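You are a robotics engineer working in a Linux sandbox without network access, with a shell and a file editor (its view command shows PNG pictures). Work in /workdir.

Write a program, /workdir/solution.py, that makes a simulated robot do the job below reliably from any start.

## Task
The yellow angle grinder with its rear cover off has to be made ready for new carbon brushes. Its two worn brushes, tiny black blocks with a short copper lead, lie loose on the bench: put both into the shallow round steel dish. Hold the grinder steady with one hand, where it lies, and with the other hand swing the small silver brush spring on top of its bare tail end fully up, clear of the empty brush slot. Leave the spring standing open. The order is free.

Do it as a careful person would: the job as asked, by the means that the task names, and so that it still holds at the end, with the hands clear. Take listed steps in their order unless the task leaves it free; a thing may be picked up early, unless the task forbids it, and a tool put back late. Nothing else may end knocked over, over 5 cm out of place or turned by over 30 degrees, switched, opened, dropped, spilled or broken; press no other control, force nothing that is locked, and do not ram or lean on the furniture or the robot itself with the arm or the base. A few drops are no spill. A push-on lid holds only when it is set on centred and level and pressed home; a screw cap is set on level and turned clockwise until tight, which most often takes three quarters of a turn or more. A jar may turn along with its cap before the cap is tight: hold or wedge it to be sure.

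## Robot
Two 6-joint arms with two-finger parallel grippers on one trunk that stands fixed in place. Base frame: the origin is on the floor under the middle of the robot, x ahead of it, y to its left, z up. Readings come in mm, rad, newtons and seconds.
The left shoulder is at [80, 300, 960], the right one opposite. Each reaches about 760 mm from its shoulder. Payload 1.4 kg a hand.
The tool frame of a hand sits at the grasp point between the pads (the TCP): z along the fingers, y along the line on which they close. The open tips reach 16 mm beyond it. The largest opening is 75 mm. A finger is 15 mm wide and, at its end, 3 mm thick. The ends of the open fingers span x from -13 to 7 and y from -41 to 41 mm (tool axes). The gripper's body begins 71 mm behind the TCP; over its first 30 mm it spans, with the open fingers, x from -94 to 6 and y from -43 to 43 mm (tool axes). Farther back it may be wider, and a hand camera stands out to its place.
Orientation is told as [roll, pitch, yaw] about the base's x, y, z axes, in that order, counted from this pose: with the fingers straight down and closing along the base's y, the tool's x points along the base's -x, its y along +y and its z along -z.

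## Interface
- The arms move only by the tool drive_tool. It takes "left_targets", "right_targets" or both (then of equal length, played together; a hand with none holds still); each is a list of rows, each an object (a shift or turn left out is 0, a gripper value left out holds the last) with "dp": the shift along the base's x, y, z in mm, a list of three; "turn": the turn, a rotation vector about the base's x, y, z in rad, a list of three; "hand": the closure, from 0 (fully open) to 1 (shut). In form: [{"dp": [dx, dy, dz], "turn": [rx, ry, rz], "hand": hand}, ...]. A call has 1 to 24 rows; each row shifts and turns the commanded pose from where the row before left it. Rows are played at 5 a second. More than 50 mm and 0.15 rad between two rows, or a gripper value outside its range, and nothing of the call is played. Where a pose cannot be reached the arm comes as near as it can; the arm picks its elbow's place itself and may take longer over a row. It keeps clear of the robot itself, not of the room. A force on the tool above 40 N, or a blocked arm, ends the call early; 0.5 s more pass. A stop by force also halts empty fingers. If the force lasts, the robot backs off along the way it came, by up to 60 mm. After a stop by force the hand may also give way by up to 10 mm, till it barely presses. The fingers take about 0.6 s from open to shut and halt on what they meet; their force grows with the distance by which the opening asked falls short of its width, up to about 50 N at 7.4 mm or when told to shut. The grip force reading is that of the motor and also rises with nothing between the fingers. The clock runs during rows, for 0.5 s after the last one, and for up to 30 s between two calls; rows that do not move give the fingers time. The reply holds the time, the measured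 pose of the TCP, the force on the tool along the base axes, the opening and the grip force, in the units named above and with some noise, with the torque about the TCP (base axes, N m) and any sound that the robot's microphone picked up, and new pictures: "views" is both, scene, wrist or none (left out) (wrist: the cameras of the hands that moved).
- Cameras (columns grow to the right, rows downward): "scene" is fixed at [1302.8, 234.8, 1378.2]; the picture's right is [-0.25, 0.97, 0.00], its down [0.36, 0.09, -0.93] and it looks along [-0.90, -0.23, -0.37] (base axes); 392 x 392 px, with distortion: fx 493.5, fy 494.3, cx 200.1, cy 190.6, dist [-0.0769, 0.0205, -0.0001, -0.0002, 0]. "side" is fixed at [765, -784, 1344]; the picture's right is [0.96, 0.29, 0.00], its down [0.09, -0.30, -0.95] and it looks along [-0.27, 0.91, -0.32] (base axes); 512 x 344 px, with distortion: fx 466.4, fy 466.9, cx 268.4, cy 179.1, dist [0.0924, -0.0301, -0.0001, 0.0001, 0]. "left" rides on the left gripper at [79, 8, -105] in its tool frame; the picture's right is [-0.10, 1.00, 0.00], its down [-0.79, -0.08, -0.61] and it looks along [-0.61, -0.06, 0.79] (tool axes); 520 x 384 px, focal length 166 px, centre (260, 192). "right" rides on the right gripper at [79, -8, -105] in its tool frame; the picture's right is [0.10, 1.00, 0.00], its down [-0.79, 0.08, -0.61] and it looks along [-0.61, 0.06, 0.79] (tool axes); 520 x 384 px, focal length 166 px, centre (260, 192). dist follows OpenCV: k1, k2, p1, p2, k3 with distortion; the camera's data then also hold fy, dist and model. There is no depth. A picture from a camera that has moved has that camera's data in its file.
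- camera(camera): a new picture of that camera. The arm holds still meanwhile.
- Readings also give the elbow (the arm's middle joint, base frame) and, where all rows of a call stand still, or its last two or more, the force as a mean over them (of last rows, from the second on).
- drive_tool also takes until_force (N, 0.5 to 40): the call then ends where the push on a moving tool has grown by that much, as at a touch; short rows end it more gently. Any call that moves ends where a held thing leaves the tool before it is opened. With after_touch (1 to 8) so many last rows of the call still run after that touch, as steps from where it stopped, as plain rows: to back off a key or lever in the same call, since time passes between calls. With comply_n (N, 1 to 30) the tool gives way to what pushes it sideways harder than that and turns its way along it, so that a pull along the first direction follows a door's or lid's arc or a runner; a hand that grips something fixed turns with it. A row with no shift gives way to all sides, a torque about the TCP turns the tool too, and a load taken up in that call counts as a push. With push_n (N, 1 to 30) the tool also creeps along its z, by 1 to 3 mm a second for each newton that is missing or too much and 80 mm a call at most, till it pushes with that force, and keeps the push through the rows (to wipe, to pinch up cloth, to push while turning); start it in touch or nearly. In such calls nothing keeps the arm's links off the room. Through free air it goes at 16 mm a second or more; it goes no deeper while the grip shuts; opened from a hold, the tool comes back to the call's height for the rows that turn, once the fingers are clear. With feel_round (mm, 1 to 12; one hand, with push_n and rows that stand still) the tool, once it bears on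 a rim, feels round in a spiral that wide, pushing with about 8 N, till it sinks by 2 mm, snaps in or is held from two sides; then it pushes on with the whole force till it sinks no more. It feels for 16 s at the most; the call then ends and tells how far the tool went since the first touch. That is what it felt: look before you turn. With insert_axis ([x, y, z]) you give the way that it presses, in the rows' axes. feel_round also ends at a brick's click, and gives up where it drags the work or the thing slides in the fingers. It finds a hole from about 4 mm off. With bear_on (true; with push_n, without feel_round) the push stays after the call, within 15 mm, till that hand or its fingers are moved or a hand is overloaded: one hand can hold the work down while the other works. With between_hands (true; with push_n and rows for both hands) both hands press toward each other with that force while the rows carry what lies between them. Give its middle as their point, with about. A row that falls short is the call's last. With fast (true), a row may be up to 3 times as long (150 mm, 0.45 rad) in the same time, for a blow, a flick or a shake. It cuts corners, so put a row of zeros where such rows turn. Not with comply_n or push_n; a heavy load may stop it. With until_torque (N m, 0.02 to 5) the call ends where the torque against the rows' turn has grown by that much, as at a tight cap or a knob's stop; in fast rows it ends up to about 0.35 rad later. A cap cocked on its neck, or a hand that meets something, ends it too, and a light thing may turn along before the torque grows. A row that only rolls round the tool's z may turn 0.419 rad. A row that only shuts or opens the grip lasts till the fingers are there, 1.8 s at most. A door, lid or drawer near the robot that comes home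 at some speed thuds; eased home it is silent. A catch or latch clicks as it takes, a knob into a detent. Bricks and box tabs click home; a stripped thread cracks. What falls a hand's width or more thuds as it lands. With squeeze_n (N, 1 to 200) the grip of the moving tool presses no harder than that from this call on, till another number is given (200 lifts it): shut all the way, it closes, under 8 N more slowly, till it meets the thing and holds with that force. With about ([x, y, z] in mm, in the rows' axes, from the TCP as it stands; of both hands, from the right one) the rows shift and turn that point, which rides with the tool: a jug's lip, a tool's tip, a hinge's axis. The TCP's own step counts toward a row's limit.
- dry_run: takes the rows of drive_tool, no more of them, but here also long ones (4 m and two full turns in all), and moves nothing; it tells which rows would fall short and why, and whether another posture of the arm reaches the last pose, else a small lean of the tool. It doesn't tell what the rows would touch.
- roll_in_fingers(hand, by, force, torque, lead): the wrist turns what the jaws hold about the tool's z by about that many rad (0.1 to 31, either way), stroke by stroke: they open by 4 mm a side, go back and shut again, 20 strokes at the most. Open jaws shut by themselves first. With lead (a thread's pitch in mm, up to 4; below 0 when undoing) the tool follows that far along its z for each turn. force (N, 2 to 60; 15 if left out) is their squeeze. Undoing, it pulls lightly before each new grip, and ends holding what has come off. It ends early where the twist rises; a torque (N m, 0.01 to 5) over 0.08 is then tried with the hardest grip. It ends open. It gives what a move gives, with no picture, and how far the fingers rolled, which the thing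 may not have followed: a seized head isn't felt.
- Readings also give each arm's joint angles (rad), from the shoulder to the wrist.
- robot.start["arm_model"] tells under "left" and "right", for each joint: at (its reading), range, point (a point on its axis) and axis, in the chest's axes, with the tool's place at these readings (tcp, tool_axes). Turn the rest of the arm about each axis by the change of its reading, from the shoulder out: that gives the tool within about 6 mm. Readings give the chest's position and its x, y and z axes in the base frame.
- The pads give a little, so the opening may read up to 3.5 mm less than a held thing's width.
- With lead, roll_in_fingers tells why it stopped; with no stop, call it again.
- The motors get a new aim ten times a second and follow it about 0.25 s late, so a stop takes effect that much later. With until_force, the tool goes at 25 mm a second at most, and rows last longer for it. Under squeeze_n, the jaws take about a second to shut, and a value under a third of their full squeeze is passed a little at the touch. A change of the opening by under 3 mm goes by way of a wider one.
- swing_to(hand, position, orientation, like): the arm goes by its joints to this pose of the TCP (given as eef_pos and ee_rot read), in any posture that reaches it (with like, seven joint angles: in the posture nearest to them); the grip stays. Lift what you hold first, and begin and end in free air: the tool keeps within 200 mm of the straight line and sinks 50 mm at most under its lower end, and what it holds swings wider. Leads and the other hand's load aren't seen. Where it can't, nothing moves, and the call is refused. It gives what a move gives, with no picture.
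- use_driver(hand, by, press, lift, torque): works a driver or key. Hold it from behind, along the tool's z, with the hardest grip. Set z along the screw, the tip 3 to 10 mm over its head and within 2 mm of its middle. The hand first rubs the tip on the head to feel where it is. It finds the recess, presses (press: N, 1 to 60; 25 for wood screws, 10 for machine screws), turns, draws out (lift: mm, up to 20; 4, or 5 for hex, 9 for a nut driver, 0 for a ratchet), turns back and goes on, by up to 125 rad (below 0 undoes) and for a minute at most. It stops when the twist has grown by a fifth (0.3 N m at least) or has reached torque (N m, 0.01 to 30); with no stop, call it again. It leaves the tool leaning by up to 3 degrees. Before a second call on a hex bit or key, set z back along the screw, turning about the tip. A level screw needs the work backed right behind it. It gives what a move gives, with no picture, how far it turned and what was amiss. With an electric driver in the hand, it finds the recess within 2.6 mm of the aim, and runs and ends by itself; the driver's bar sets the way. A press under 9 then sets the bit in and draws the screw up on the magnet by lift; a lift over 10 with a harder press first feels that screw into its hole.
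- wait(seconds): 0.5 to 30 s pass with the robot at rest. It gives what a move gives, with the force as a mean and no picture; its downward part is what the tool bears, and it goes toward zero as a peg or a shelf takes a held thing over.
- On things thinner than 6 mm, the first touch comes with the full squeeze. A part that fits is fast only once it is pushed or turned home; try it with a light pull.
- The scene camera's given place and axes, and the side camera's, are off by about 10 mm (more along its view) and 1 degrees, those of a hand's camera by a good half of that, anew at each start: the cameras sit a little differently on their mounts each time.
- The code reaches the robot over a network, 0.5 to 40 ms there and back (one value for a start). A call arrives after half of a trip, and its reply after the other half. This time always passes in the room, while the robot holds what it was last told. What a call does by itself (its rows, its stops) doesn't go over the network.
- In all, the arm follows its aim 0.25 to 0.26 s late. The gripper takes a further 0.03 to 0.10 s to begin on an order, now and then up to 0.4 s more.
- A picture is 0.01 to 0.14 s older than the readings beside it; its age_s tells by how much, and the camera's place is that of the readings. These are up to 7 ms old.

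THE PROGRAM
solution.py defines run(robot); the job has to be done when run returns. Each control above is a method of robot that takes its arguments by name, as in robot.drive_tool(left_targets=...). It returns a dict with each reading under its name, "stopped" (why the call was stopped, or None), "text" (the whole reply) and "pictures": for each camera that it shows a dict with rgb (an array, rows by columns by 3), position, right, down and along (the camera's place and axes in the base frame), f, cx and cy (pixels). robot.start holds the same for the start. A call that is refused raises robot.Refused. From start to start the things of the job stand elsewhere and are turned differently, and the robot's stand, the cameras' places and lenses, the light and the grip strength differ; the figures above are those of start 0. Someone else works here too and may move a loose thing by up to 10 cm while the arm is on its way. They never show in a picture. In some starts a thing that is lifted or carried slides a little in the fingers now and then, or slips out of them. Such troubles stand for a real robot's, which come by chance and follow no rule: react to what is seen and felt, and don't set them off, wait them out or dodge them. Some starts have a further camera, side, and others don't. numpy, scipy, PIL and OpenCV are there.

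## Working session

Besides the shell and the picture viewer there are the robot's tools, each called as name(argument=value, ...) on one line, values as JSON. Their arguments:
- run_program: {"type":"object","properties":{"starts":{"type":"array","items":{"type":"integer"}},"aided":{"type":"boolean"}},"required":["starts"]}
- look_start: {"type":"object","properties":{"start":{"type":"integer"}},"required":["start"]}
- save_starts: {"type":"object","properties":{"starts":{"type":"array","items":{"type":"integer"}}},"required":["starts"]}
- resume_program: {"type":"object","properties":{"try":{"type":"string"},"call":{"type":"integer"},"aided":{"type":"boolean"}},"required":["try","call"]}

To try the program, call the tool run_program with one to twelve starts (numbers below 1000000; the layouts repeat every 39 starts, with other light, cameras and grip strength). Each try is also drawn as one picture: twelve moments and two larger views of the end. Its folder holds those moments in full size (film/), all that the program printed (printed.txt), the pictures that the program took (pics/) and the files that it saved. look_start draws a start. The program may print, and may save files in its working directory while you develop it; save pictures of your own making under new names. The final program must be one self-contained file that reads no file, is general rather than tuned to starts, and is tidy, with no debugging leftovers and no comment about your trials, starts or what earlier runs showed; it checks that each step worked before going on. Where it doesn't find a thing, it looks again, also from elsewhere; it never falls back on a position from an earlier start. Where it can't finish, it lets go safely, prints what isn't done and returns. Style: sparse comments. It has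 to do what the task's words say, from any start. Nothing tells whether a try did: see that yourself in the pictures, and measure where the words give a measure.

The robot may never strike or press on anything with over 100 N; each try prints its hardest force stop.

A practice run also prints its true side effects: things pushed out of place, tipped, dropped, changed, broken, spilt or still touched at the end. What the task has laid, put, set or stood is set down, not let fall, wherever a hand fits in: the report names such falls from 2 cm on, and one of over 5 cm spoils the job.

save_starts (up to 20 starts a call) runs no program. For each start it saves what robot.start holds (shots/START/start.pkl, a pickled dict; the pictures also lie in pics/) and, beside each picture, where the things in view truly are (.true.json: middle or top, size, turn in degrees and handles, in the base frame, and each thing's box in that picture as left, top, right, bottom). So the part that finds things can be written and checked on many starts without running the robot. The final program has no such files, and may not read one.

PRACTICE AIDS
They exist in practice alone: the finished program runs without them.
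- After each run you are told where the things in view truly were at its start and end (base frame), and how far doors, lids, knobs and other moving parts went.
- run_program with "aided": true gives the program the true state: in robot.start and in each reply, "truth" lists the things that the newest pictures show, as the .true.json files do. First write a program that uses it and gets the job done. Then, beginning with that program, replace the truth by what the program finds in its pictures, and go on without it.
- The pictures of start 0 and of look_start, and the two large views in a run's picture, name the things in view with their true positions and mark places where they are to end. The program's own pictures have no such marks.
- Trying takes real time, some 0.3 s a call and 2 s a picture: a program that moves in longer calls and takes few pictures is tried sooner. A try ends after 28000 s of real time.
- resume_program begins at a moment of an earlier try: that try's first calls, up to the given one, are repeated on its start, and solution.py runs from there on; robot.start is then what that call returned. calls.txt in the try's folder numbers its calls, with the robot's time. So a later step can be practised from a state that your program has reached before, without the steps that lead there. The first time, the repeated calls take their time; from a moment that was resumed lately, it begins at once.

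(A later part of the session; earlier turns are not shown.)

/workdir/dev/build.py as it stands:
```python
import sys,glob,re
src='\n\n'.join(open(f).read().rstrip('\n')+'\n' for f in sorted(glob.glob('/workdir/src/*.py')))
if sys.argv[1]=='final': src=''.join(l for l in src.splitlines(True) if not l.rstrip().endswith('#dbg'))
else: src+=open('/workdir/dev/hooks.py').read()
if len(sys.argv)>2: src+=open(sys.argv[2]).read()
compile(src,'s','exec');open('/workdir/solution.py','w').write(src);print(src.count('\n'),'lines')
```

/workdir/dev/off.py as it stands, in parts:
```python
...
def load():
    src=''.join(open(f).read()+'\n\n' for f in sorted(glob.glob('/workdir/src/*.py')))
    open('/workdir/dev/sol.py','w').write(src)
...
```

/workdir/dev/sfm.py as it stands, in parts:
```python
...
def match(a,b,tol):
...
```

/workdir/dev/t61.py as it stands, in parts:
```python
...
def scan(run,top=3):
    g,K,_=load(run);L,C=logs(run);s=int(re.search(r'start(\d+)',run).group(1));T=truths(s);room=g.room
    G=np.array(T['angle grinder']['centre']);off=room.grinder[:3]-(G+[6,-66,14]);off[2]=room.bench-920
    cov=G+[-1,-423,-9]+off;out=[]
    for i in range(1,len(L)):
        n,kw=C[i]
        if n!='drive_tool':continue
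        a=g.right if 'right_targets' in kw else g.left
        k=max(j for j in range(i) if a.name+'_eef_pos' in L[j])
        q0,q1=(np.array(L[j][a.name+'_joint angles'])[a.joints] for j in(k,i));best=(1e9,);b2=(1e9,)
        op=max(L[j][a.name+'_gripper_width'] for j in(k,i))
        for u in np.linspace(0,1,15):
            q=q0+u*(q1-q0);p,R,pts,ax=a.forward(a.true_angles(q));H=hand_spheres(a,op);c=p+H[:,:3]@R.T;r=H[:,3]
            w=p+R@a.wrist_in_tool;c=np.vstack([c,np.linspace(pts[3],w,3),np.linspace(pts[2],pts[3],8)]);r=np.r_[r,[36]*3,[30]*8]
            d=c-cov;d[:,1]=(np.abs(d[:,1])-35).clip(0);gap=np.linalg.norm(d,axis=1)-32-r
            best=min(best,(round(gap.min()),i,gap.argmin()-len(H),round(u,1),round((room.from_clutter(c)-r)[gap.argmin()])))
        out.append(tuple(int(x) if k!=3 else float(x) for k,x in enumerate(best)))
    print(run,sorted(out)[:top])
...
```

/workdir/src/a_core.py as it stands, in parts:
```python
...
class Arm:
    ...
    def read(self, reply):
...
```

resume_program(try="086_start519", call=57, aided=true)

```text
start 519: the program ran to its end; ended at 1251 s after 850 calls; force stops 0; side effects: grinder plug was pushed out of place; picture: runs/091_start519/film.png
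truly, at the start (base frame, mm): worn carbon brush middle [530.0, -139.0, 929.0], turned 105.0 degrees; steel parts dish middle [541.0, 90.0, 941.0], turned 97.0 degrees; used carbon brush middle [500.0, -76.0, 927.0], turned -90.0 degrees; angle grinder middle [381.0, 182.0, 959.0], turned 0.0 degrees; spindle lock button middle [370.0, 257.0, 1002.0], slid to -0.0 (shut 0.0, open 4.0); guard clamp lever middle [359.0, 321.0, 955.0], turned to -0.0 degrees (shut 0.0, open 70.0); worn grinding disc middle [380.0, 298.0, 938.0], turned -90.0 degrees; disc guard middle [390.0, 269.0, 940.0], turned to -0.0 degrees (shut -40.0, open 40.0); grinder switch middle [415.0, 171.0, 963.0], slid to -0.0 (shut 0.0, open 12.0); solder spool middle [359.0, 442.0, 938.0], turned -90.0 degrees; tape lock slider middle [449.0, 434.0, 937.0], slid to 0.0 (shut 0.0, open 6.0); tape hook middle [453.0, 448.0, 937.0], slid to -0.0 (shut 0.0, open 48.0); tape measure middle [485.0, 431.0, 937.0], turned -87.0 degrees; blue lead middle [540.0, 316.0, 921.0], turned -76.0 degrees; spare switch middle [545.0, 390.0, 927.0], turned -80.0 degrees; rear cover middle [380.0, -241.0, 950.0], turned 1.0 degrees
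truly, at the end (base frame, mm): worn carbon brush middle [523.0, 0.0, 923.0], turned 28.0 degrees; steel parts dish middle [541.0, 90.0, 941.0], turned 97.0 degrees; used carbon brush middle [544.0, 93.0, 941.0], turned -107.0 degrees; angle grinder middle [381.0, 182.0, 959.0], turned 0.0 degrees; grinder plug middle [527.0, -62.0, 934.0], turned -38.0 degrees; solder offcut middle [426.0, -11.0, 921.0], turned -90.0 degrees; cross-head screwdriver middle [369.0, -62.0, 928.0], turned -67.0 degrees; pin spanner middle [669.0, 57.0, 924.0], turned -84.0 degrees; rear cover middle [380.0, -240.0, 950.0], turned 3.0 degrees; grinder cord middle [477.0, -326.0, 928.0]; grinder switch middle [415.0, 171.0, 963.0], slid to -0.0 (shut 0.0, open 12.0); cover screw middle [369.0, -408.0, 923.0], turned -140.0 degrees; combination pliers handle middle [603.0, -216.0, 929.0], turned to 0.0 degrees (shut 0.0, open 32.0); insulating tape middle [600.0, -320.0, 929.0], turned -90.0 degrees; combination pliers middle [618.0, -243.0, 929.0], turned 178.0 degrees; steel rod middle [503.0, -457.0, 923.0], turned -96.0 degrees
truly, parts that move: spindle lock button slides from 0 (shut) to 4 (open) mm: -0 at the start, -0 to -0 on the way, -0 at the end; guard clamp lever turns from 0 (shut) to 70 (open) degrees: -0 at the start, -0 to -0 on the way, -0 at the end; disc guard turns from -40 (shut) to 40 (open) degrees: -0 at the start, -0 to -0 on the way, -0 at the end; grinder switch slides from 0 (shut) to 12 (open) mm: -0 at the start, -0 to -0 on the way, -0 at the end; tape lock slider slides from 0 (shut) to 6 (open) mm: 0 at the start, 0 to 0 on the way, 0 at the end; tape hook slides from 0 (shut) to 48 (open) mm: -0 at the start, -0 to -0 on the way, -0 at the end; brush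 box flap turns from 0 (shut) to 130 (open) degrees: -0 at the start, -0 to -0 on the way, -0 at the end; combination pliers handle turns from 0 (shut) to 32 (open) degrees: 0 at the start, 0 to 0 on the way, 0 at the end
drags 0 leads 16 pinches 14 shut 5.0 4.0 4.2 4.9 8.0 4.6 6.5 6.0 3.9 3.9 4.0 5.0 4.2 releases 13 hold  pushes  watch 
CYCLE 0 call 1 ([530.0, -139.0, 929.0], 105.0, 23) ok pinches 2 drags 0 leads 2 stops 0 cost 0.00 0.06
CYCLE 1 call 97 ([602.0, -86.0, 924.0], 73.0, 128) ok pinches 1 drags 0 leads 1 stops 0 cost 0.05
CYCLE 2 call 142 ([550.0, -17.0, 924.0], 85.0, 128) ok pinches 1 drags 0 leads 1 stops 0 cost 0.02
CYCLE 3 call 255 ([528.0, -97.0, 923.0], 122.0, 93) ok pinches 2 drags 0 leads 4 stops 0 cost 0.33 0.05
CYCLE 4 call 380 ([590.0, -133.0, 923.0], 65.0, 93) ok pinches 1 drags 0 leads 1 stops 0 cost 0.07
CYCLE 5 call 415 ([569.0, -129.0, 923.0], 28.0, 93) ok pinches 1 drags 0 leads 1 stops 0 cost 0.06
CYCLE 6 call 517 ([535.0, -103.0, 923.0], 25.0, 93) ok pinches 1 drags 0 leads 1 stops 0 cost 0.05
CYCLE 7 call 561 ([570.0, -84.0, 923.0], 56.0, 93) ok pinches 1 drags 0 leads 1 stops 0 cost 0.07
CYCLE 8 call 604 ([558.0, -17.0, 923.0], 35.0, 93) ok pinches 1 drags 0 leads 1 stops 0 cost 0.13
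CYCLE 9 call 717 ([570.0, -110.0, 923.0], 42.0, 93) ok pinches 1 drags 0 leads 1 stops 0 cost 0.07
CYCLE 10 call 764 ([584.0, -95.0, 923.0], -18.0, 93) ok pinches 1 drags 0 leads 1 stops 0 cost 0.07
CYCLE 11 call 803 ([592.0, 0.0, 923.0], 12.0, 93) ok pinches 1 drags 0 leads 1 stops 0 cost 0.25
```

```bash
cd /workdir; grep -v "^$" runs/091_start519/dbg.txt | cut -c1-200 | sed -n '/CYCLE 0/,/CYCLE 4/p'; ls runs/091_start519/film; grep -c . runs/091_start519/calls.txt; sed -n '312p;345p;380p;437p' runs/091_start519/calls.txt | cut -c1-80
```

```text
CYCLE 0 call 1 ([530.0, -139.0, 929.0], 105.0, 23) ok pinches 2 drags 0 leads 2 stops 0 cost 0.00 0.06
lead 1.00 [586. -74. 919.] False right 3 dish  0.12 [0.63 bulk 0.00 copper 0.21 block 0.94] gold 0.51 close 0.63 [14.  -5.8  4.3] w [254. 240.   0.]
<brush0 call 110>
pinch cost 0.05 lean 0.69 tilt -0.14 open 13 bend 0.68 gap 15.6 [ 2.5 -0.2 -0.2] others 12
sight [-0.2  0.2  0.2] 1.22 [-0.2  0.3  0.5] 1.26 [-1.1  0.1 -0.4] [-0.2  0.2  0.3] shut 4.2 lifted 4.2
down [ 0.7 -0.1 -0.2] 4.2
placed [543.8  -6.6 926.8]
CYCLE 1 call 97 ([602.0, -86.0, 924.0], 73.0, 128) ok pinches 1 drags 0 leads 1 stops 0 cost 0.05
lead 1.00 [544.  -7. 919.] False right 3 dish [2. 2. 0.] 0.59 [0.60 bulk 0.00 copper 0.24 block 0.99] gold 0.51 close 0.60 [ 2.6 -3.2  4.9] w [265. 240.   0.]
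<brush0 call 156>
pinch cost 0.02 lean 0.74 tilt -0.00 open 15 bend 0.92 gap 16.2 [-7.8  2.8  7.4] others 2
sight [-0.5  0.6  1.2] 1.18 [0.5 0.2 1. ] 1.26 [-0.6 -1.   0.7] [-0.2 -1.1  0.3] shut 4.9 lifted 4.9
down [-1.5 -1.5 -2.8] 4.9
placed [ 530.5 -103.1  927. ]
CYCLE 2 call 142 ([550.0, -17.0, 924.0], 85.0, 128) ok pinches 1 drags 0 leads 1 stops 0 cost 0.02
map 923.6750867383196 [532.   90.  964.7] 0.7844268460882005 [379.5 119.3 978.3   0. ] 0.5048949137313135
lead 0.29 [520. 346. 926.] False left 3 dish  0.11 [0.35 bulk 0.68 copper 0.06 block 1.00] gold 0.48 close 0.00 [24.  20.6  4.5] u [236.   0. -90.]
lead 0.26 [542. 368. 933.] False left 3 dish  0.13 [0.74 bulk 0.78 copper 0.14 block 1.00] gold 0.54 close 0.00 [ 1.4 -1.4 -3.4] u [238.   0. -90.]
lead 0.26 [521. -95. 929.] False right 3 dish  0.21 [0.44 bulk 0.20 copper 0.27 block 0.98] gold 0.45 close 0.44 [-0.4  2.6 -2.1] w [120.   0.  90.]
<brush0 call 301>
pinch cost 0.33 lean 0.40 tilt -0.04 open 13 bend 0.83 gap 29.2 [6.5 0.1 3.5] others 683
drag cost 1.96 open 30 reach 506 [1.04, 0.86, 1.58, 16.82] bend 0.77 gap 24.1 height 1.0
drag cost 1.99 open 65 reach 506 [1.04, 0.9, 1.54, 17.04] bend 0.76 gap 32.0 height 1.0
sight [ 0.3 -0.2  0.2] 1.60 [-1.6  0.8 -1.2] 1.75 [-1.3 -1.2 -1.6] lifted 13.1
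lead 1.00 [521. -92. 924.] False right 3 dish  0.15 [0.59 bulk 0.00 copper 0.50 block 1.00] gold 0.48 close 0.59 [-0.3 -0.2  2.6] w [126.   0.  90.]
<brush1 call 350>
pinch cost 0.05 lean 0.51 tilt 0.00 open 18 bend 1.05 gap 41.2 [-7.9  1.9  7.1] others 81
sight [0.7 0.3 0.8] 1.58 [-0.1  0.7  1. ] 1.73 [-0.6  0.1 -0.1] [-0.1 -1.1  0.1] shut 8.0 lifted 8.0
down [-0.5 -1.  -1.2] 8.0
placed [ 577.7 -135.3  931.6]
CYCLE 3 call 255 ([528.0, -97.0, 923.0], 122.0, 93) ok pinches 2 drags 0 leads 4 stops 0 cost 0.33 0.05
lead 1.00 [ 578. -135.  924.] False right 3 dish  0.09 [0.52 bulk 0.00 copper 0.33 block 1.00] gold 0.52 close 0.52 [11.2  1.   1. ] w [67.  0. 90.]
<brush0 call 393>
pinch cost 0.07 lean 0.69 tilt -0.00 open 14 bend 1.18 gap 25.7 [3.7 0.1 0.9] others 0
sight [ 0.6 -0.8  0.8] 1.34 [0.1 1.6 1.3] 1.31 [-1.1 -0.2  0.2] [ 0.6 -1.   0.3] shut 4.6 lifted 4.6
down [ 1.9 -0.3 -0.8] 4.6
placed [ 569.3 -135.4  930.9]
CYCLE 4 call 380 ([590.0, -133.0, 923.0], 65.0, 93) ok pinches 1 drags 0 leads 1 stops 0 cost 0.07
00_0s.png
01_36s.png
02_89s.png
03_125s.png
04_200s.png
05_280s.png
06_447s.png
07_616s.png
08_760s.png
09_889s.png
10_1096s.png
11_1251s.png
907
312 424.4 s drive_tool
345 470.2 s drive_tool
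380 520.1 s drive_tool
437 591.6 s drive_tool
```

View /workdir/runs/091_start519/film.png

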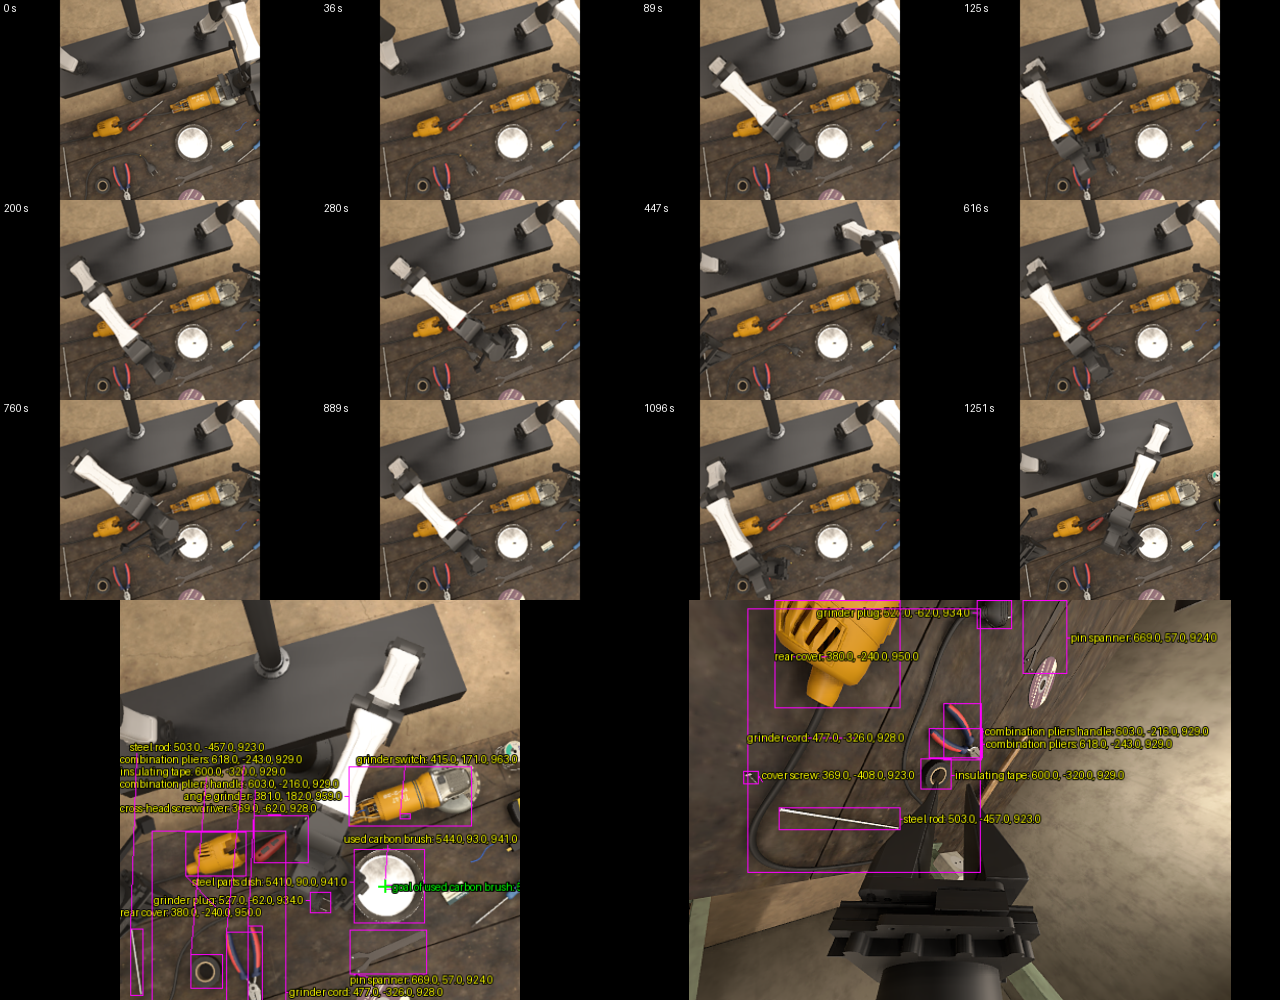

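```bash
cd /workdir; ls runs/091_start519/pics | grep png | head -70 | tr '\n' ' '; ls runs/091_start519/pics | grep -v png | head -3;  cat runs/091_start519/pics/$(ls runs/091_start519/pics | grep -v png | tail -1) | head -c 500; grep -v "^$" runs/091_start519/dbg.txt | cut -c1-200 | head -14
```

```text
069_right.png 074_right.png 080_right.png 086_right.png 093_right.png 098_right.png 118_right.png 128_right.png 134_right.png 138_right.png 144_right.png 150_right.png 155_right.png 161_right.png 165_right.png 182_right.png 188_right.png 193_right.png 198_right.png 202_right.png 210_right.png 232_right.png 237_right.png 242_right.png 248_right.png 251_right.png 259_right.png 290_right.png 299_left.png 302_left.png 305_left.png 308_left.png 311_left.png 314_left.png 318_left.png 321_left.png 324_left.png 327_right.png 330_right.png 333_right.png 337_right.png 340_right.png 343_right.png 346_right.png 349_right.png 352_right.png 358_left.png 363_left.png 368_left.png 374_left.png 379_left.png 384_left.png 392_right.png 396_right.png 402_right.png 408_right.png 429_right.png 443_right.png 448_right.png 453_right.png 459_right.png 468_right.png 484_right.png 488_right.png 493_right.png 498_right.png 503_right.png 510_right.png 520_right.png 524_right.png 069_right.json
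074_right.json
080_right.json
{"position": [381.7, -84.3, 1025.4], "right": [-0.3747, 0.9083, -0.1862], "down": [0.0484, 0.2198, 0.9743], "along": [0.9259, 0.356, -0.1264], "f": 165.7, "cx": 260.0, "cy": 192.0, "age_s": 0.051}lead 0.51 [495. -88. 933.] False right 3 dish  0.29 [0.68 bulk 0.01 copper 0.24 block 1.00] gold 0.49 close 0.68 [-1.   0.4 -1.3] u [269.   0.   0.]
<brush0 call 14>
pinch cost 0.00 lean 0.75 tilt 0.00 open 17 bend 1.25 gap 21.1 [-1.5 -0.  -4.7] others 0
sight [1.2 0.6 1.7] 1.89 [0.2 0.  0.2] 1.82 [-0.6 -0.8 -0.2] [-1.1  0.3 -0.4] shut 5.0 lifted 5.0
release cost 0.01 lean 0.93 tilt -0.04 bend 0.93 gap 22.4 [-1.5 -3.5 30. ]
dish [-2. -2.  2.] 0.51 down [1.1 1.5 1.4] 5.0
dish [-2.  0.  2.] 0.76 0.48 [  1.  -3. -17.] 0.06 [  1.   5. -26.] 
lead 0.34 [ 521. -140.  934.] False right 3 dish  0.14 [0.38 bulk 0.35 copper 0.33 block 1.00] gold 0.49 close 0.38 [-0.2  1.2 -1.8] u [296. 285.   0.]
<brush1 call 72>
pinch cost 0.06 lean 0.61 tilt -0.24 open 16 bend 1.20 gap 38.8 [3.5 0.  0.8] others 1638
sight [-0.6  0.1  0.1] 1.99 [-0.5 -0.  -0. ] 2.01 [-0.  -0.3  0.7] [ 0.  -0.3 -0.4] shut 4.0 lifted 4.0
down [-0.9 -0.3  2.3] 3.9
placed [585.9 -73.9 936.9]
CYCLE 0 call 1 ([530.0, -139.0, 929.0], 105.0, 23) ok pinches 2 drags 0 leads 2 stops 0 cost 0.00 0.06
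```

```bash
cd /workdir; python - <<'EOF'
import json,cv2,numpy as np
ims=[]
for n in (144,155,161,165,182,188,198,202,210,232,242,248,290,337):
    f='runs/091_start519/pics/%03d_right'%n;j=json.load(open(f+'.json'));im=cv2.imread(f+'.png')
    x,y=np.meshgrid(np.linspace(680,460,178),np.linspace(10,-210,178),indexing='ij');P=np.dstack([x,y,x*0+928])-j['position']
    z=(P@j['along']).clip(1);m=np.dstack([P@j['right']/z*j['f']+j['cx'],P@j['down']/z*j['f']+j['cy']]).astype(np.float32)
    o=(255*(cv2.remap(im,m,None,cv2.INTER_LINEAR)/255)**.6).astype(np.uint8);cv2.putText(o,str(n),(2,12),0,.45,(0,0,255));ims.append(o)
cv2.imwrite('dev/m1.png',np.vstack([np.hstack(ims[:7]),np.hstack(ims[7:])]))
EOF
```

```text
(no output)
```

View /workdir/dev/m1.png

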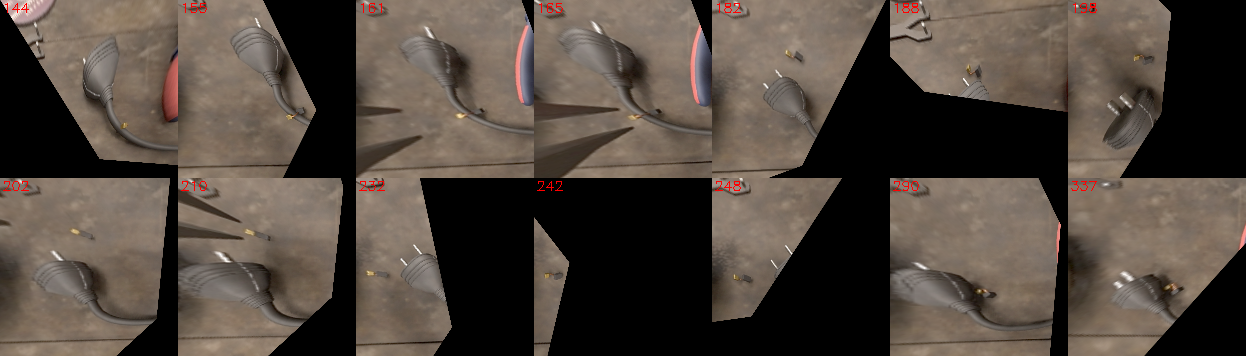

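```bash
cd /workdir; python - <<'EOF'
import json,cv2,numpy as np,glob,re,os
rows=[]
for d in sorted(glob.glob('runs/*')):
    s=int(re.search(r'start(\d+)',d).group(1))
    if s%39!=12 or not os.path.exists(d+'/dbg.txt') or int(d[5:8])<66 or d.startswith('runs/091'): continue
    F=sorted(glob.glob(d+'/film/*.png'));a,b=cv2.imread(F[0]),cv2.imread(F[-1]);print(d,a.shape)
    o=np.hstack([cv2.resize((255*(x/255)**.6).astype(np.uint8),(320,320)) for x in (a,b)]);cv2.putText(o,d[5:],(2,12),0,.45,(0,0,255));rows.append(o)
rows=rows[-6:];rows+=[rows[0]*0]*(len(rows)%2)
cv2.imwrite('dev/m1.png',np.vstack([np.hstack(rows[k:k+2]) for k in range(0,len(rows),2)]))
EOF
sed -n 165,183p runs/091_start519/calls.txt | tr '\n' ';'
```

```text
165 224.5 s drive_tool;166 225.2 s drive_tool;167 225.2 s camera;168 229.8 s drive_tool;169 231.1 s drive_tool;170 231.8 s drive_tool;171 231.8 s camera;172 234.4 s drive_tool;173 236.7 s drive_tool;174 237.6 s drive_tool;175 238.5 s drive_tool;176 239.4 s drive_tool;177 240.1 s drive_tool;178 240.1 s camera;179 242.1 s drive_tool;180 243.0 s drive_tool;181 243.9 s drive_tool;182 244.8 s drive_tool;183 245.7 s drive_tool;Traceback (most recent call last):
  File "<stdin>", line 6, in <module>
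IndexError: list index out of range
```

View /workdir/dev/m1.png

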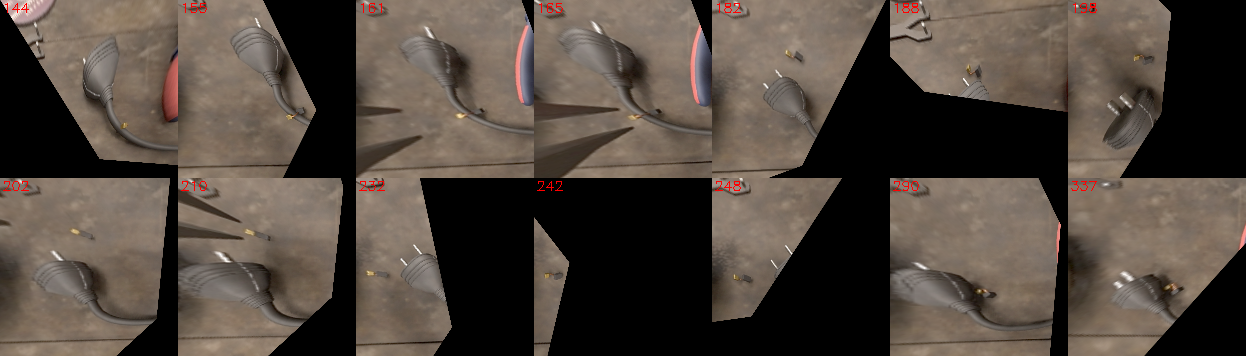

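```bash
cd /workdir; python - <<'EOF'
import json,cv2,numpy as np,glob,re,os
rows=[]
for d in sorted(glob.glob('runs/*')):
    s=int(re.search(r'start(\d+)',d).group(1))
    if s%39!=12 or d.startswith('runs/091'): continue
    F=sorted(glob.glob(d+'/film/*.png'));print(d,len(F),len(glob.glob(d+'/pics/*.png')),os.path.exists(d+'/film.png'))
ims=[]
for f in sorted(glob.glob('runs/086_start519/pics/*right.png'))[9:]:
    f=f[:-4];j=json.load(open(f+'.json'));im=cv2.imread(f+'.png')
    x,y=np.meshgrid(np.linspace(680,460,178),np.linspace(10,-210,178),indexing='ij');P=np.dstack([x,y,x*0+928])-j['position']
    z=(P@j['along']).clip(1);m=np.dstack([P@j['right']/z*j['f']+j['cx'],P@j['down']/z*j['f']+j['cy']]).astype(np.float32)
    o=(255*(cv2.remap(im,m,None,cv2.INTER_LINEAR)/255)**.6).astype(np.uint8)
    if o[75,95].sum()==0: continue
    cv2.putText(o,f[-9:-6],(2,12),0,.45,(0,0,255));ims.append(o)
ims=ims[-14:];ims+=[ims[0]*0]*(14-len(ims))
cv2.imwrite('dev/m1.png',np.vstack([np.hstack(ims[:7]),np.hstack(ims[7:])]))
EOF
```

```text
runs/024_start12 0 0 True
runs/027_start12 0 0 True
runs/033_start51 0 0 True
runs/066_start324 0 0 True
runs/067_start363 0 0 True
runs/067_start402 0 0 True
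runs/067_start441 0 0 True
runs/068_start402 0 0 True
runs/069_start441 0 0 True
runs/070_start441 0 0 True
runs/071_start480 0 0 True
runs/086_start519 12 56 True
```

View /workdir/dev/m1.png

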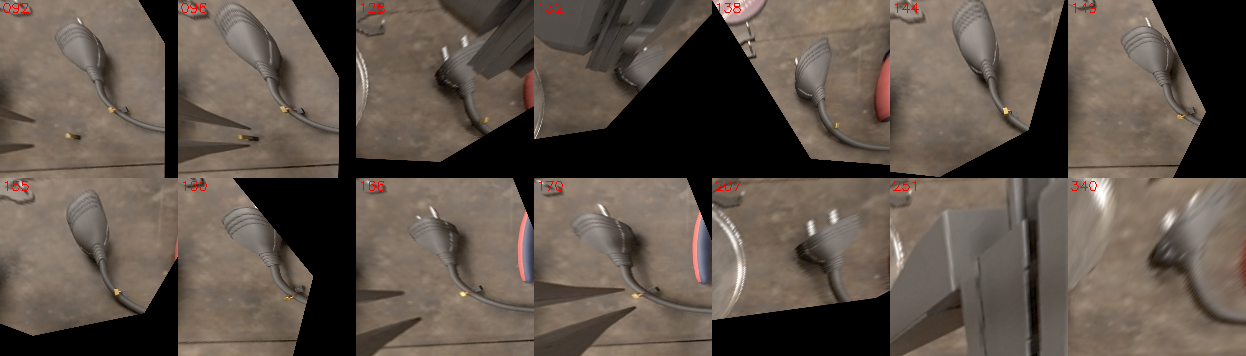

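```bash
cd /workdir; sed -n 129,155p runs/091_start519/calls.txt | tr '\n' ';'; cat > solution.py <<'EOF'
def run(robot):
    for c in ("right","scene"):
        r=robot.camera(camera=c)
        t=r.get("truth") or []
        print([(x["name"],x["centre"],x["yaw"]) for x in (t.get("things", []) if isinstance(t, dict) else t) if "plug" in x["name"] or "worn carbon" in x["name"]], r["right_eef_pos"], r["right_gripper_width"])
EOF
```

```text
129 172.4 s camera;130 176.2 s drive_tool;131 177.9 s drive_tool;132 179.0 s drive_tool;133 179.7 s drive_tool;134 179.8 s camera;135 182.4 s drive_tool;136 184.5 s drive_tool;137 185.2 s drive_tool;138 185.2 s camera;139 187.0 s drive_tool;140 189.3 s drive_tool;141 191.0 s drive_tool;142 193.7 s drive_tool;143 196.2 s drive_tool;144 200.2 s drive_tool;145 201.3 s drive_tool;146 202.2 s drive_tool;147 203.3 s drive_tool;148 204.4 s drive_tool;149 205.3 s drive_tool;150 206.8 s drive_tool;151 208.7 s drive_tool;152 209.4 s drive_tool;153 209.4 s camera;154 210.3 s drive_tool;155 212.9 s drive_tool;
```

resume_program(try="091_start519", call=145, aided=true)

```text
start 519: the program crashed; ended at 201 s after 1 calls; force stops 0; side effects: brush worn is still touched; brush worn does not stay where it was left; picture: runs/092_start519/film.png
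truly, at the start (base frame, mm): worn carbon brush middle [530.0, -139.0, 929.0], turned 105.0 degrees; steel parts dish middle [541.0, 90.0, 941.0], turned 97.0 degrees; used carbon brush middle [500.0, -76.0, 927.0], turned -90.0 degrees; angle grinder middle [381.0, 182.0, 959.0], turned 0.0 degrees; spindle lock button middle [370.0, 257.0, 1002.0], slid to -0.0 (shut 0.0, open 4.0); guard clamp lever middle [359.0, 321.0, 955.0], turned to -0.0 degrees (shut 0.0, open 70.0); worn grinding disc middle [380.0, 298.0, 938.0], turned -90.0 degrees; disc guard middle [390.0, 269.0, 940.0], turned to -0.0 degrees (shut -40.0, open 40.0); grinder switch middle [415.0, 171.0, 963.0], slid to -0.0 (shut 0.0, open 12.0); solder spool middle [359.0, 442.0, 938.0], turned -90.0 degrees; tape lock slider middle [449.0, 434.0, 937.0], slid to 0.0 (shut 0.0, open 6.0); tape hook middle [453.0, 448.0, 937.0], slid to -0.0 (shut 0.0, open 48.0); tape measure middle [485.0, 431.0, 937.0], turned -87.0 degrees; blue lead middle [540.0, 316.0, 921.0], turned -76.0 degrees; spare switch middle [545.0, 390.0, 927.0], turned -80.0 degrees; rear cover middle [380.0, -241.0, 950.0], turned 1.0 degrees
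truly, at the end (base frame, mm): worn carbon brush middle [592.0, -76.0, 945.0], turned 41.0 degrees; steel parts dish middle [541.0, 90.0, 941.0], turned 97.0 degrees; used carbon brush middle [544.0, 93.0, 941.0], turned -81.0 degrees; angle grinder middle [381.0, 182.0, 959.0], turned 0.0 degrees; grinder plug middle [564.0, -82.0, 933.0], turned -50.0 degrees; spindle lock button middle [370.0, 257.0, 1002.0], slid to -0.0 (shut 0.0, open 4.0); pin spanner middle [669.0, 57.0, 924.0], turned -84.0 degrees; combination pliers handle middle [603.0, -216.0, 929.0], turned to 0.0 degrees (shut 0.0, open 32.0); disc guard middle [390.0, 269.0, 940.0], turned to -0.0 degrees (shut -40.0, open 40.0); guard clamp lever middle [359.0, 321.0, 955.0], turned to -0.0 degrees (shut 0.0, open 70.0); worn grinding disc middle [380.0, 298.0, 938.0], turned -90.0 degrees; combination pliers middle [618.0, -243.0, 929.0], turned 178.0 degrees; grinder switch middle [415.0, 171.0, 963.0], slid to -0.0 (shut 0.0, open 12.0); blue lead middle [540.0, 316.0, 921.0], turned -76.0 degrees; new grinding disc middle [775.0, 10.0, 921.0], turned -50.0 degrees; cross-head screwdriver middle [369.0, -62.0, 928.0], turned -67.0 degrees
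truly, parts that move: spindle lock button slides from 0 (shut) to 4 (open) mm: -0 at the start, -0 to -0 on the way, -0 at the end; guard clamp lever turns from 0 (shut) to 70 (open) degrees: -0 at the start, -0 to -0 on the way, -0 at the end; disc guard turns from -40 (shut) to 40 (open) degrees: -0 at the start, -0 to -0 on the way, -0 at the end; grinder switch slides from 0 (shut) to 12 (open) mm: -0 at the start, -0 to -0 on the way, -0 at the end; tape lock slider slides from 0 (shut) to 6 (open) mm: 0 at the start, 0 to 0 on the way, 0 at the end; tape hook slides from 0 (shut) to 48 (open) mm: -0 at the start, -0 to -0 on the way, -0 at the end; combination pliers handle turns from 0 (shut) to 32 (open) degrees: 0 at the start, 0 to 0 on the way, 0 at the end; brush box flap turns from 0 (shut) to 130 (open) degrees: -0 at the start, -0 to -0 on the way, -0 at the end
Traceback (most recent call last):
  File "solution.py", line 5, in run
    print([(x["name"],x["centre"],x["yaw"]) for x in (t.get("things", []) if isinstance(t, dict) else t) if "plug" in x["name"] or "worn carbon" in x["name"]], r["right_eef_pos"], r["right_gripper_width"])
                                                                                                                                                                ~^^^^^^^^^^^^^^^^^
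KeyError: 'right_eef_pos'
```

```bash
cd /workdir; cat > solution.py <<'EOF'
def run(robot):
    print(robot.start["right_eef_pos"], robot.start["right_gripper_width"])
    robot.camera(camera="right")
EOF
```

```text
(no output)
```

resume_program(try="091_start519", call=143, aided=true)

```text
start 519: the program ran to its end; ended at 196 s after 1 calls; force stops 0; side effects: brush worn is still touched; picture: runs/093_start519/film.png
truly, at the start (base frame, mm): worn carbon brush middle [530.0, -139.0, 929.0], turned 105.0 degrees; steel parts dish middle [541.0, 90.0, 941.0], turned 97.0 degrees; used carbon brush middle [500.0, -76.0, 927.0], turned -90.0 degrees; angle grinder middle [381.0, 182.0, 959.0], turned 0.0 degrees; spindle lock button middle [370.0, 257.0, 1002.0], slid to -0.0 (shut 0.0, open 4.0); guard clamp lever middle [359.0, 321.0, 955.0], turned to -0.0 degrees (shut 0.0, open 70.0); worn grinding disc middle [380.0, 298.0, 938.0], turned -90.0 degrees; disc guard middle [390.0, 269.0, 940.0], turned to -0.0 degrees (shut -40.0, open 40.0); grinder switch middle [415.0, 171.0, 963.0], slid to -0.0 (shut 0.0, open 12.0); solder spool middle [359.0, 442.0, 938.0], turned -90.0 degrees; tape lock slider middle [449.0, 434.0, 937.0], slid to 0.0 (shut 0.0, open 6.0); tape hook middle [453.0, 448.0, 937.0], slid to -0.0 (shut 0.0, open 48.0); tape measure middle [485.0, 431.0, 937.0], turned -87.0 degrees; blue lead middle [540.0, 316.0, 921.0], turned -76.0 degrees; spare switch middle [545.0, 390.0, 927.0], turned -80.0 degrees; rear cover middle [380.0, -241.0, 950.0], turned 1.0 degrees
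truly, at the end (base frame, mm): worn carbon brush middle [588.0, -80.0, 993.0], turned 51.0 degrees; steel parts dish middle [541.0, 90.0, 941.0], turned 97.0 degrees; used carbon brush middle [544.0, 93.0, 941.0], turned -81.0 degrees; angle grinder middle [381.0, 182.0, 959.0], turned 0.0 degrees; grinder plug middle [570.0, -83.0, 934.0], turned -48.0 degrees; spindle lock button middle [370.0, 257.0, 1002.0], slid to -0.0 (shut 0.0, open 4.0); combination pliers handle middle [603.0, -216.0, 929.0], turned to 0.0 degrees (shut 0.0, open 32.0); disc guard middle [390.0, 269.0, 940.0], turned to -0.0 degrees (shut -40.0, open 40.0); guard clamp lever middle [359.0, 321.0, 955.0], turned to -0.0 degrees (shut 0.0, open 70.0); worn grinding disc middle [380.0, 298.0, 938.0], turned -90.0 degrees; pin spanner middle [669.0, 57.0, 924.0], turned -84.0 degrees; grinder switch middle [415.0, 171.0, 963.0], slid to -0.0 (shut 0.0, open 12.0); combination pliers middle [618.0, -243.0, 929.0], turned 178.0 degrees; blue lead middle [540.0, 316.0, 921.0], turned -76.0 degrees; tape lock slider middle [449.0, 434.0, 937.0], slid to 0.0 (shut 0.0, open 6.0); cross-head screwdriver middle [369.0, -62.0, 928.0], turned -67.0 degrees
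truly, parts that move: spindle lock button slides from 0 (shut) to 4 (open) mm: -0 at the start, -0 to -0 on the way, -0 at the end; guard clamp lever turns from 0 (shut) to 70 (open) degrees: -0 at the start, -0 to -0 on the way, -0 at the end; disc guard turns from -40 (shut) to 40 (open) degrees: -0 at the start, -0 to -0 on the way, -0 at the end; grinder switch slides from 0 (shut) to 12 (open) mm: -0 at the start, -0 to -0 on the way, -0 at the end; tape lock slider slides from 0 (shut) to 6 (open) mm: 0 at the start, 0 to 0 on the way, 0 at the end; tape hook slides from 0 (shut) to 48 (open) mm: -0 at the start, -0 to -0 on the way, -0 at the end; combination pliers handle turns from 0 (shut) to 32 (open) degrees: 0 at the start, 0 to 0 on the way, 0 at the end; brush box flap turns from 0 (shut) to 130 (open) degrees: -0 at the start, -0 to -0 on the way, -0 at the end
[588.5, -74.7, 1010.6] 4.1
```

```bash
cd /workdir; ls runs/093_start519/pics runs/093_start519/film; python - <<'EOF'
import cv2,numpy as np,glob
f=sorted(glob.glob('runs/093_start519/pics/*right.png'))[-1]
g=lambda x:(255*(x/255)**.6).astype(np.uint8)
a=cv2.imread(f);b=cv2.imread('runs/091_start519/pics/165_right.png');c=cv2.imread('runs/092_start519/pics/'+sorted(glob.glob('runs/092_start519/pics/*right.png'))[-1].split('/')[-1])
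cv2.imwrite('dev/m1.png',np.hstack([cv2.resize(g(x[110:240,200:330]),None,fx=3.2,fy=3.2,interpolation=cv2.INTER_CUBIC) for x in (b,a,c)]))
EOF
```

```text
runs/093_start519/film:
00_70s.png
01_82s.png
02_89s.png
03_100s.png
04_105s.png
05_118s.png
06_125s.png
07_140s.png
08_148s.png
09_167s.png
10_176s.png
11_196s.png

runs/093_start519/pics:
174_right.json
174_right.png
```

View /workdir/dev/m1.png

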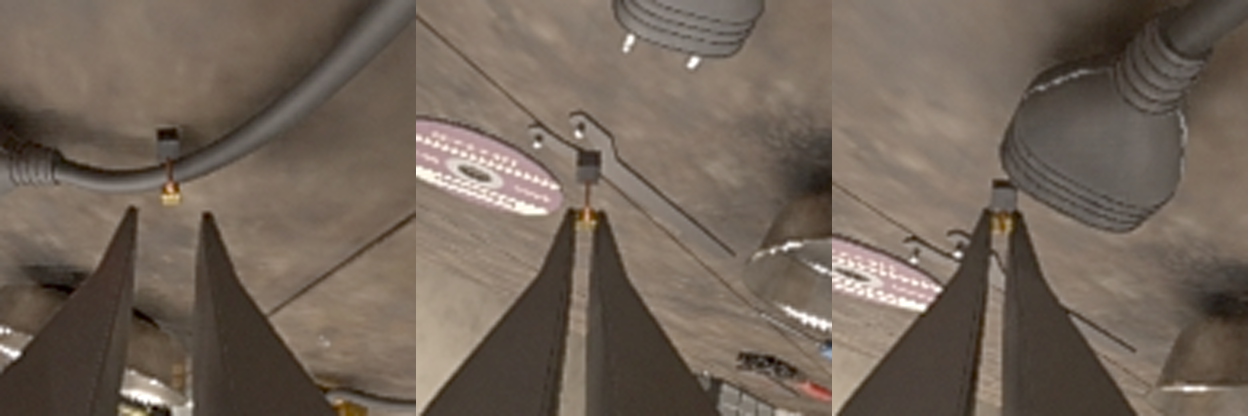

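```bash
cd /workdir; cat > solution.py <<'EOF'
def run(robot):
    def tell(r):
        t=robot.camera(camera="right").get("truth") or []
        print([(x["centre"],x["yaw"],x["tilt"]) for x in (t.get("things", []) if isinstance(t, dict) else t) if "plug" in x["name"] or "worn carbon" in x["name"]], r["right_eef_pos"], r["right_gripper_width"])
    tell(robot.start)
    for k in range(4): tell(robot.drive_tool(right_targets=[{"dp":[0,0,4]}]*4))
EOF
```

```text
(no output)
```

resume_program(try="091_start519", call=141, aided=true)

```text
start 519: the program ran to its end; ended at 196 s after 9 calls; force stops 0; side effects: brush worn is still touched; picture: runs/094_start519/film.png
truly, at the start (base frame, mm): worn carbon brush middle [530.0, -139.0, 929.0], turned 105.0 degrees; steel parts dish middle [541.0, 90.0, 941.0], turned 97.0 degrees; used carbon brush middle [500.0, -76.0, 927.0], turned -90.0 degrees; angle grinder middle [381.0, 182.0, 959.0], turned 0.0 degrees; spindle lock button middle [370.0, 257.0, 1002.0], slid to -0.0 (shut 0.0, open 4.0); guard clamp lever middle [359.0, 321.0, 955.0], turned to -0.0 degrees (shut 0.0, open 70.0); worn grinding disc middle [380.0, 298.0, 938.0], turned -90.0 degrees; disc guard middle [390.0, 269.0, 940.0], turned to -0.0 degrees (shut -40.0, open 40.0); grinder switch middle [415.0, 171.0, 963.0], slid to -0.0 (shut 0.0, open 12.0); solder spool middle [359.0, 442.0, 938.0], turned -90.0 degrees; tape lock slider middle [449.0, 434.0, 937.0], slid to 0.0 (shut 0.0, open 6.0); tape hook middle [453.0, 448.0, 937.0], slid to -0.0 (shut 0.0, open 48.0); tape measure middle [485.0, 431.0, 937.0], turned -87.0 degrees; blue lead middle [540.0, 316.0, 921.0], turned -76.0 degrees; spare switch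 middle [545.0, 390.0, 927.0], turned -80.0 degrees; rear cover middle [380.0, -241.0, 950.0], turned 1.0 degrees
truly, at the end (base frame, mm): worn carbon brush middle [529.0, -141.0, 990.0], turned 98.0 degrees; steel parts dish middle [541.0, 90.0, 941.0], turned 97.0 degrees; used carbon brush middle [544.0, 93.0, 941.0], turned -81.0 degrees; angle grinder middle [381.0, 182.0, 959.0], turned 0.0 degrees; grinder plug middle [570.0, -83.0, 934.0], turned -50.0 degrees; spindle lock button middle [370.0, 257.0, 1002.0], slid to -0.0 (shut 0.0, open 4.0); combination pliers handle middle [603.0, -216.0, 929.0], turned to 0.0 degrees (shut 0.0, open 32.0); cross-head screwdriver middle [369.0, -62.0, 928.0], turned -67.0 degrees; combination pliers middle [618.0, -243.0, 929.0], turned 178.0 degrees; disc guard middle [390.0, 269.0, 940.0], turned to -0.0 degrees (shut -40.0, open 40.0); guard clamp lever middle [359.0, 321.0, 955.0], turned to -0.0 degrees (shut 0.0, open 70.0); worn grinding disc middle [380.0, 298.0, 938.0], turned -90.0 degrees; rear cover middle [380.0, -240.0, 950.0], turned 2.0 degrees; grinder switch middle [415.0, 171.0, 963.0], slid to -0.0 (shut 0.0, open 12.0); blue lead middle [540.0, 316.0, 921.0], turned -76.0 degrees; insulating tape middle [600.0, -320.0, 929.0], turned -90.0 degrees
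truly, parts that move: spindle lock button slides from 0 (shut) to 4 (open) mm: -0 at the start, -0 to -0 on the way, -0 at the end; guard clamp lever turns from 0 (shut) to 70 (open) degrees: -0 at the start, -0 to -0 on the way, -0 at the end; disc guard turns from -40 (shut) to 40 (open) degrees: -0 at the start, -0 to -0 on the way, -0 at the end; grinder switch slides from 0 (shut) to 12 (open) mm: -0 at the start, -0 to -0 on the way, -0 at the end; tape lock slider slides from 0 (shut) to 6 (open) mm: 0 at the start, 0 to 0 on the way, 0 at the end; tape hook slides from 0 (shut) to 48 (open) mm: -0 at the start, -0 to -0 on the way, -0 at the end; combination pliers handle turns from 0 (shut) to 32 (open) degrees: 0 at the start, 0 to 0 on the way, 0 at the end; brush box flap turns from 0 (shut) to 130 (open) degrees: -0 at the start, -0 to -0 on the way, -0 at the end
[([530.0, -141.0, 929.0], 98.0, 18), ([570.0, -81.0, 934.0], -42.0, 96)] [527.2, -135.3, 945.2] 4.1
[([529.0, -141.0, 941.0], 98.0, 17), ([570.0, -83.0, 934.0], -50.0, 94)] [526.5, -135.5, 957.5] 4.1
[([529.0, -141.0, 959.0], 98.0, 18), ([570.0, -83.0, 934.0], -50.0, 94)] [526.9, -135.3, 975.4] 4.1
[([529.0, -141.0, 973.0], 98.0, 18), ([570.0, -83.0, 934.0], -50.0, 94)] [527.5, -134.9, 989.9] 4.1
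[([529.0, -141.0, 990.0], 98.0, 17), ([570.0, -83.0, 934.0], -50.0, 94)] [526.9, -135.2, 1006.3] 4.1
```

```bash
cd /workdir; python - <<'EOF'
import cv2,numpy as np,glob
F=sorted(glob.glob('runs/094_start519/pics/*right.png'))
g=lambda x:(255*(x/255)**.6).astype(np.uint8)
cv2.imwrite('dev/m1.png',np.hstack([cv2.resize(g(cv2.imread(f)[90:250,120:330]),None,fx=2,fy=2,interpolation=cv2.INTER_CUBIC) for f in ('runs/091_start519/pics/165_right.png',F[0],F[1])]))
EOF
```

```text
(no output)
```

View /workdir/dev/m1.png

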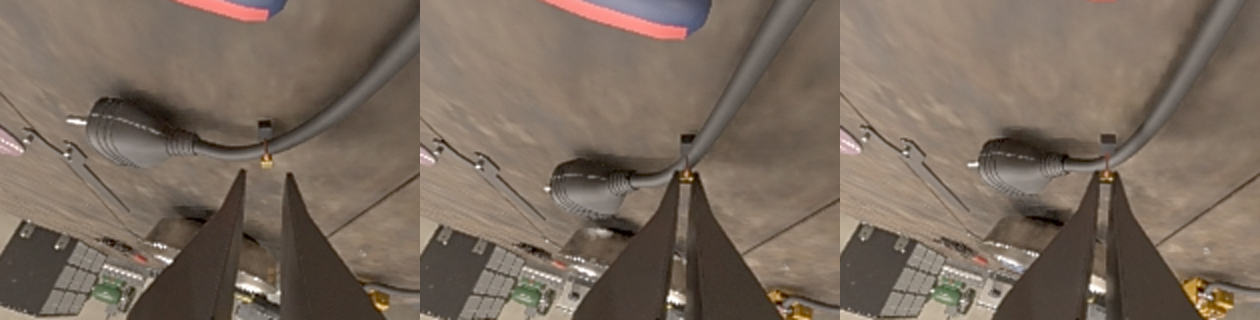

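```bash
cd /workdir; python dev/build.py dev; python - <<'EOF'
import glob,re,json,numpy as np
np.set_printoptions(precision=0,suppress=True)
def truths(s):
    T={}
    for f in glob.glob('/workdir/shots/%d/pics/*.true.json'%(s%39)):
        for t in json.load(open(f))['things']: T[t['name']]=t
    return T
n=0
for f in sorted(glob.glob('runs/*/dbg.txt')):
    t=open(f).read();run=f.split('/')[1]
    m=re.match(r'map \S+ \[(.*?)\]',t)
    if not m: continue
    n+=1;T=truths(int(run.split('start')[1]));D=np.array(m.group(1).split(),float)[:2];off=D-T['steel parts dish']['centre'][:2]
    jumps=[x for x in re.findall(r'dish \[(.*?)\] (\S+)',t) if np.hypot(*np.array(x[0].split(),float)[:2])>20]
    B=np.array([T[k]['centre'][:2] for k in ('worn carbon brush','used carbon brush')]);far=[]
    for a,l,b in re.findall(r'lead \S+ \[(.*?)\] False.*close (\S+) \[(.*?)\]',t):
        p=(np.array(a.split(),float)+np.array(b.split(),float))[:2]
        if float(l)>.22 and np.linalg.norm(B-p,axis=1).min()>28: far.append(p)
    if jumps or far or np.hypot(*off)>22: print(run,off,jumps[:2],far[:2],'drags',t.count('dragged'))
print(n)
EOF
```

```text
1778 lines
045_start192 [  5. -29.] [] [array([ 649., -207.])] drags 0
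051_start233 [  5. -15.] [] [array([762., -59.]), array([765., -60.])] drags 0
055_start255 [ -1. -28.] [] [array([ 693., -158.]), array([ 784., -100.])] drags 0
064_start274 [3. 6.] [(' 42.5 -82.7   0. ', '2'), ('-40.  82.   0.', '0.42')] [] drags 0
064_start276 [9. 7.] [('-39.6 -59.6   0. ', '4'), ('36. 54.  0.', '0.50')] [] drags 0
064_start279 [-8. -8.] [(' 62.1 -23.    0. ', '5'), ('-54.  22.  -2.', '0.34')] [] drags 0
064_start283 [-12.  13.] [('14.  73.7  0. ', '0'), ('-20. -62.  -4.', '0.34')] [array([652.,  -5.]), array([652.,  -5.])] drags 1
065_start312 [ -1. -27.] [] [array([ 644., -154.])] drags 0
066_start324 [-19.  22.] [('-12.  36.  -6.', '0.55')] [] drags 0
067_start363 [-19.  22.] [] [] drags 0
067_start402 [-21.  22.] [] [] drags 0
067_start441 [-21.  22.] [] [array([617., 349.]), array([509., 435.])] drags 0
077_start404 [-2. -2.] [('-54. -40.  -4.', '0.30'), ('54. 40.  0.', '0.35')] [] drags 6
085_start443 [-4. -2.] [] [array([761., -62.])] drags 8
085_start482 [-2. -2.] [] [array([ 678., -101.])] drags 3
085_start521 [-2.  0.] [] [array([750., -62.])] drags 4
92
```

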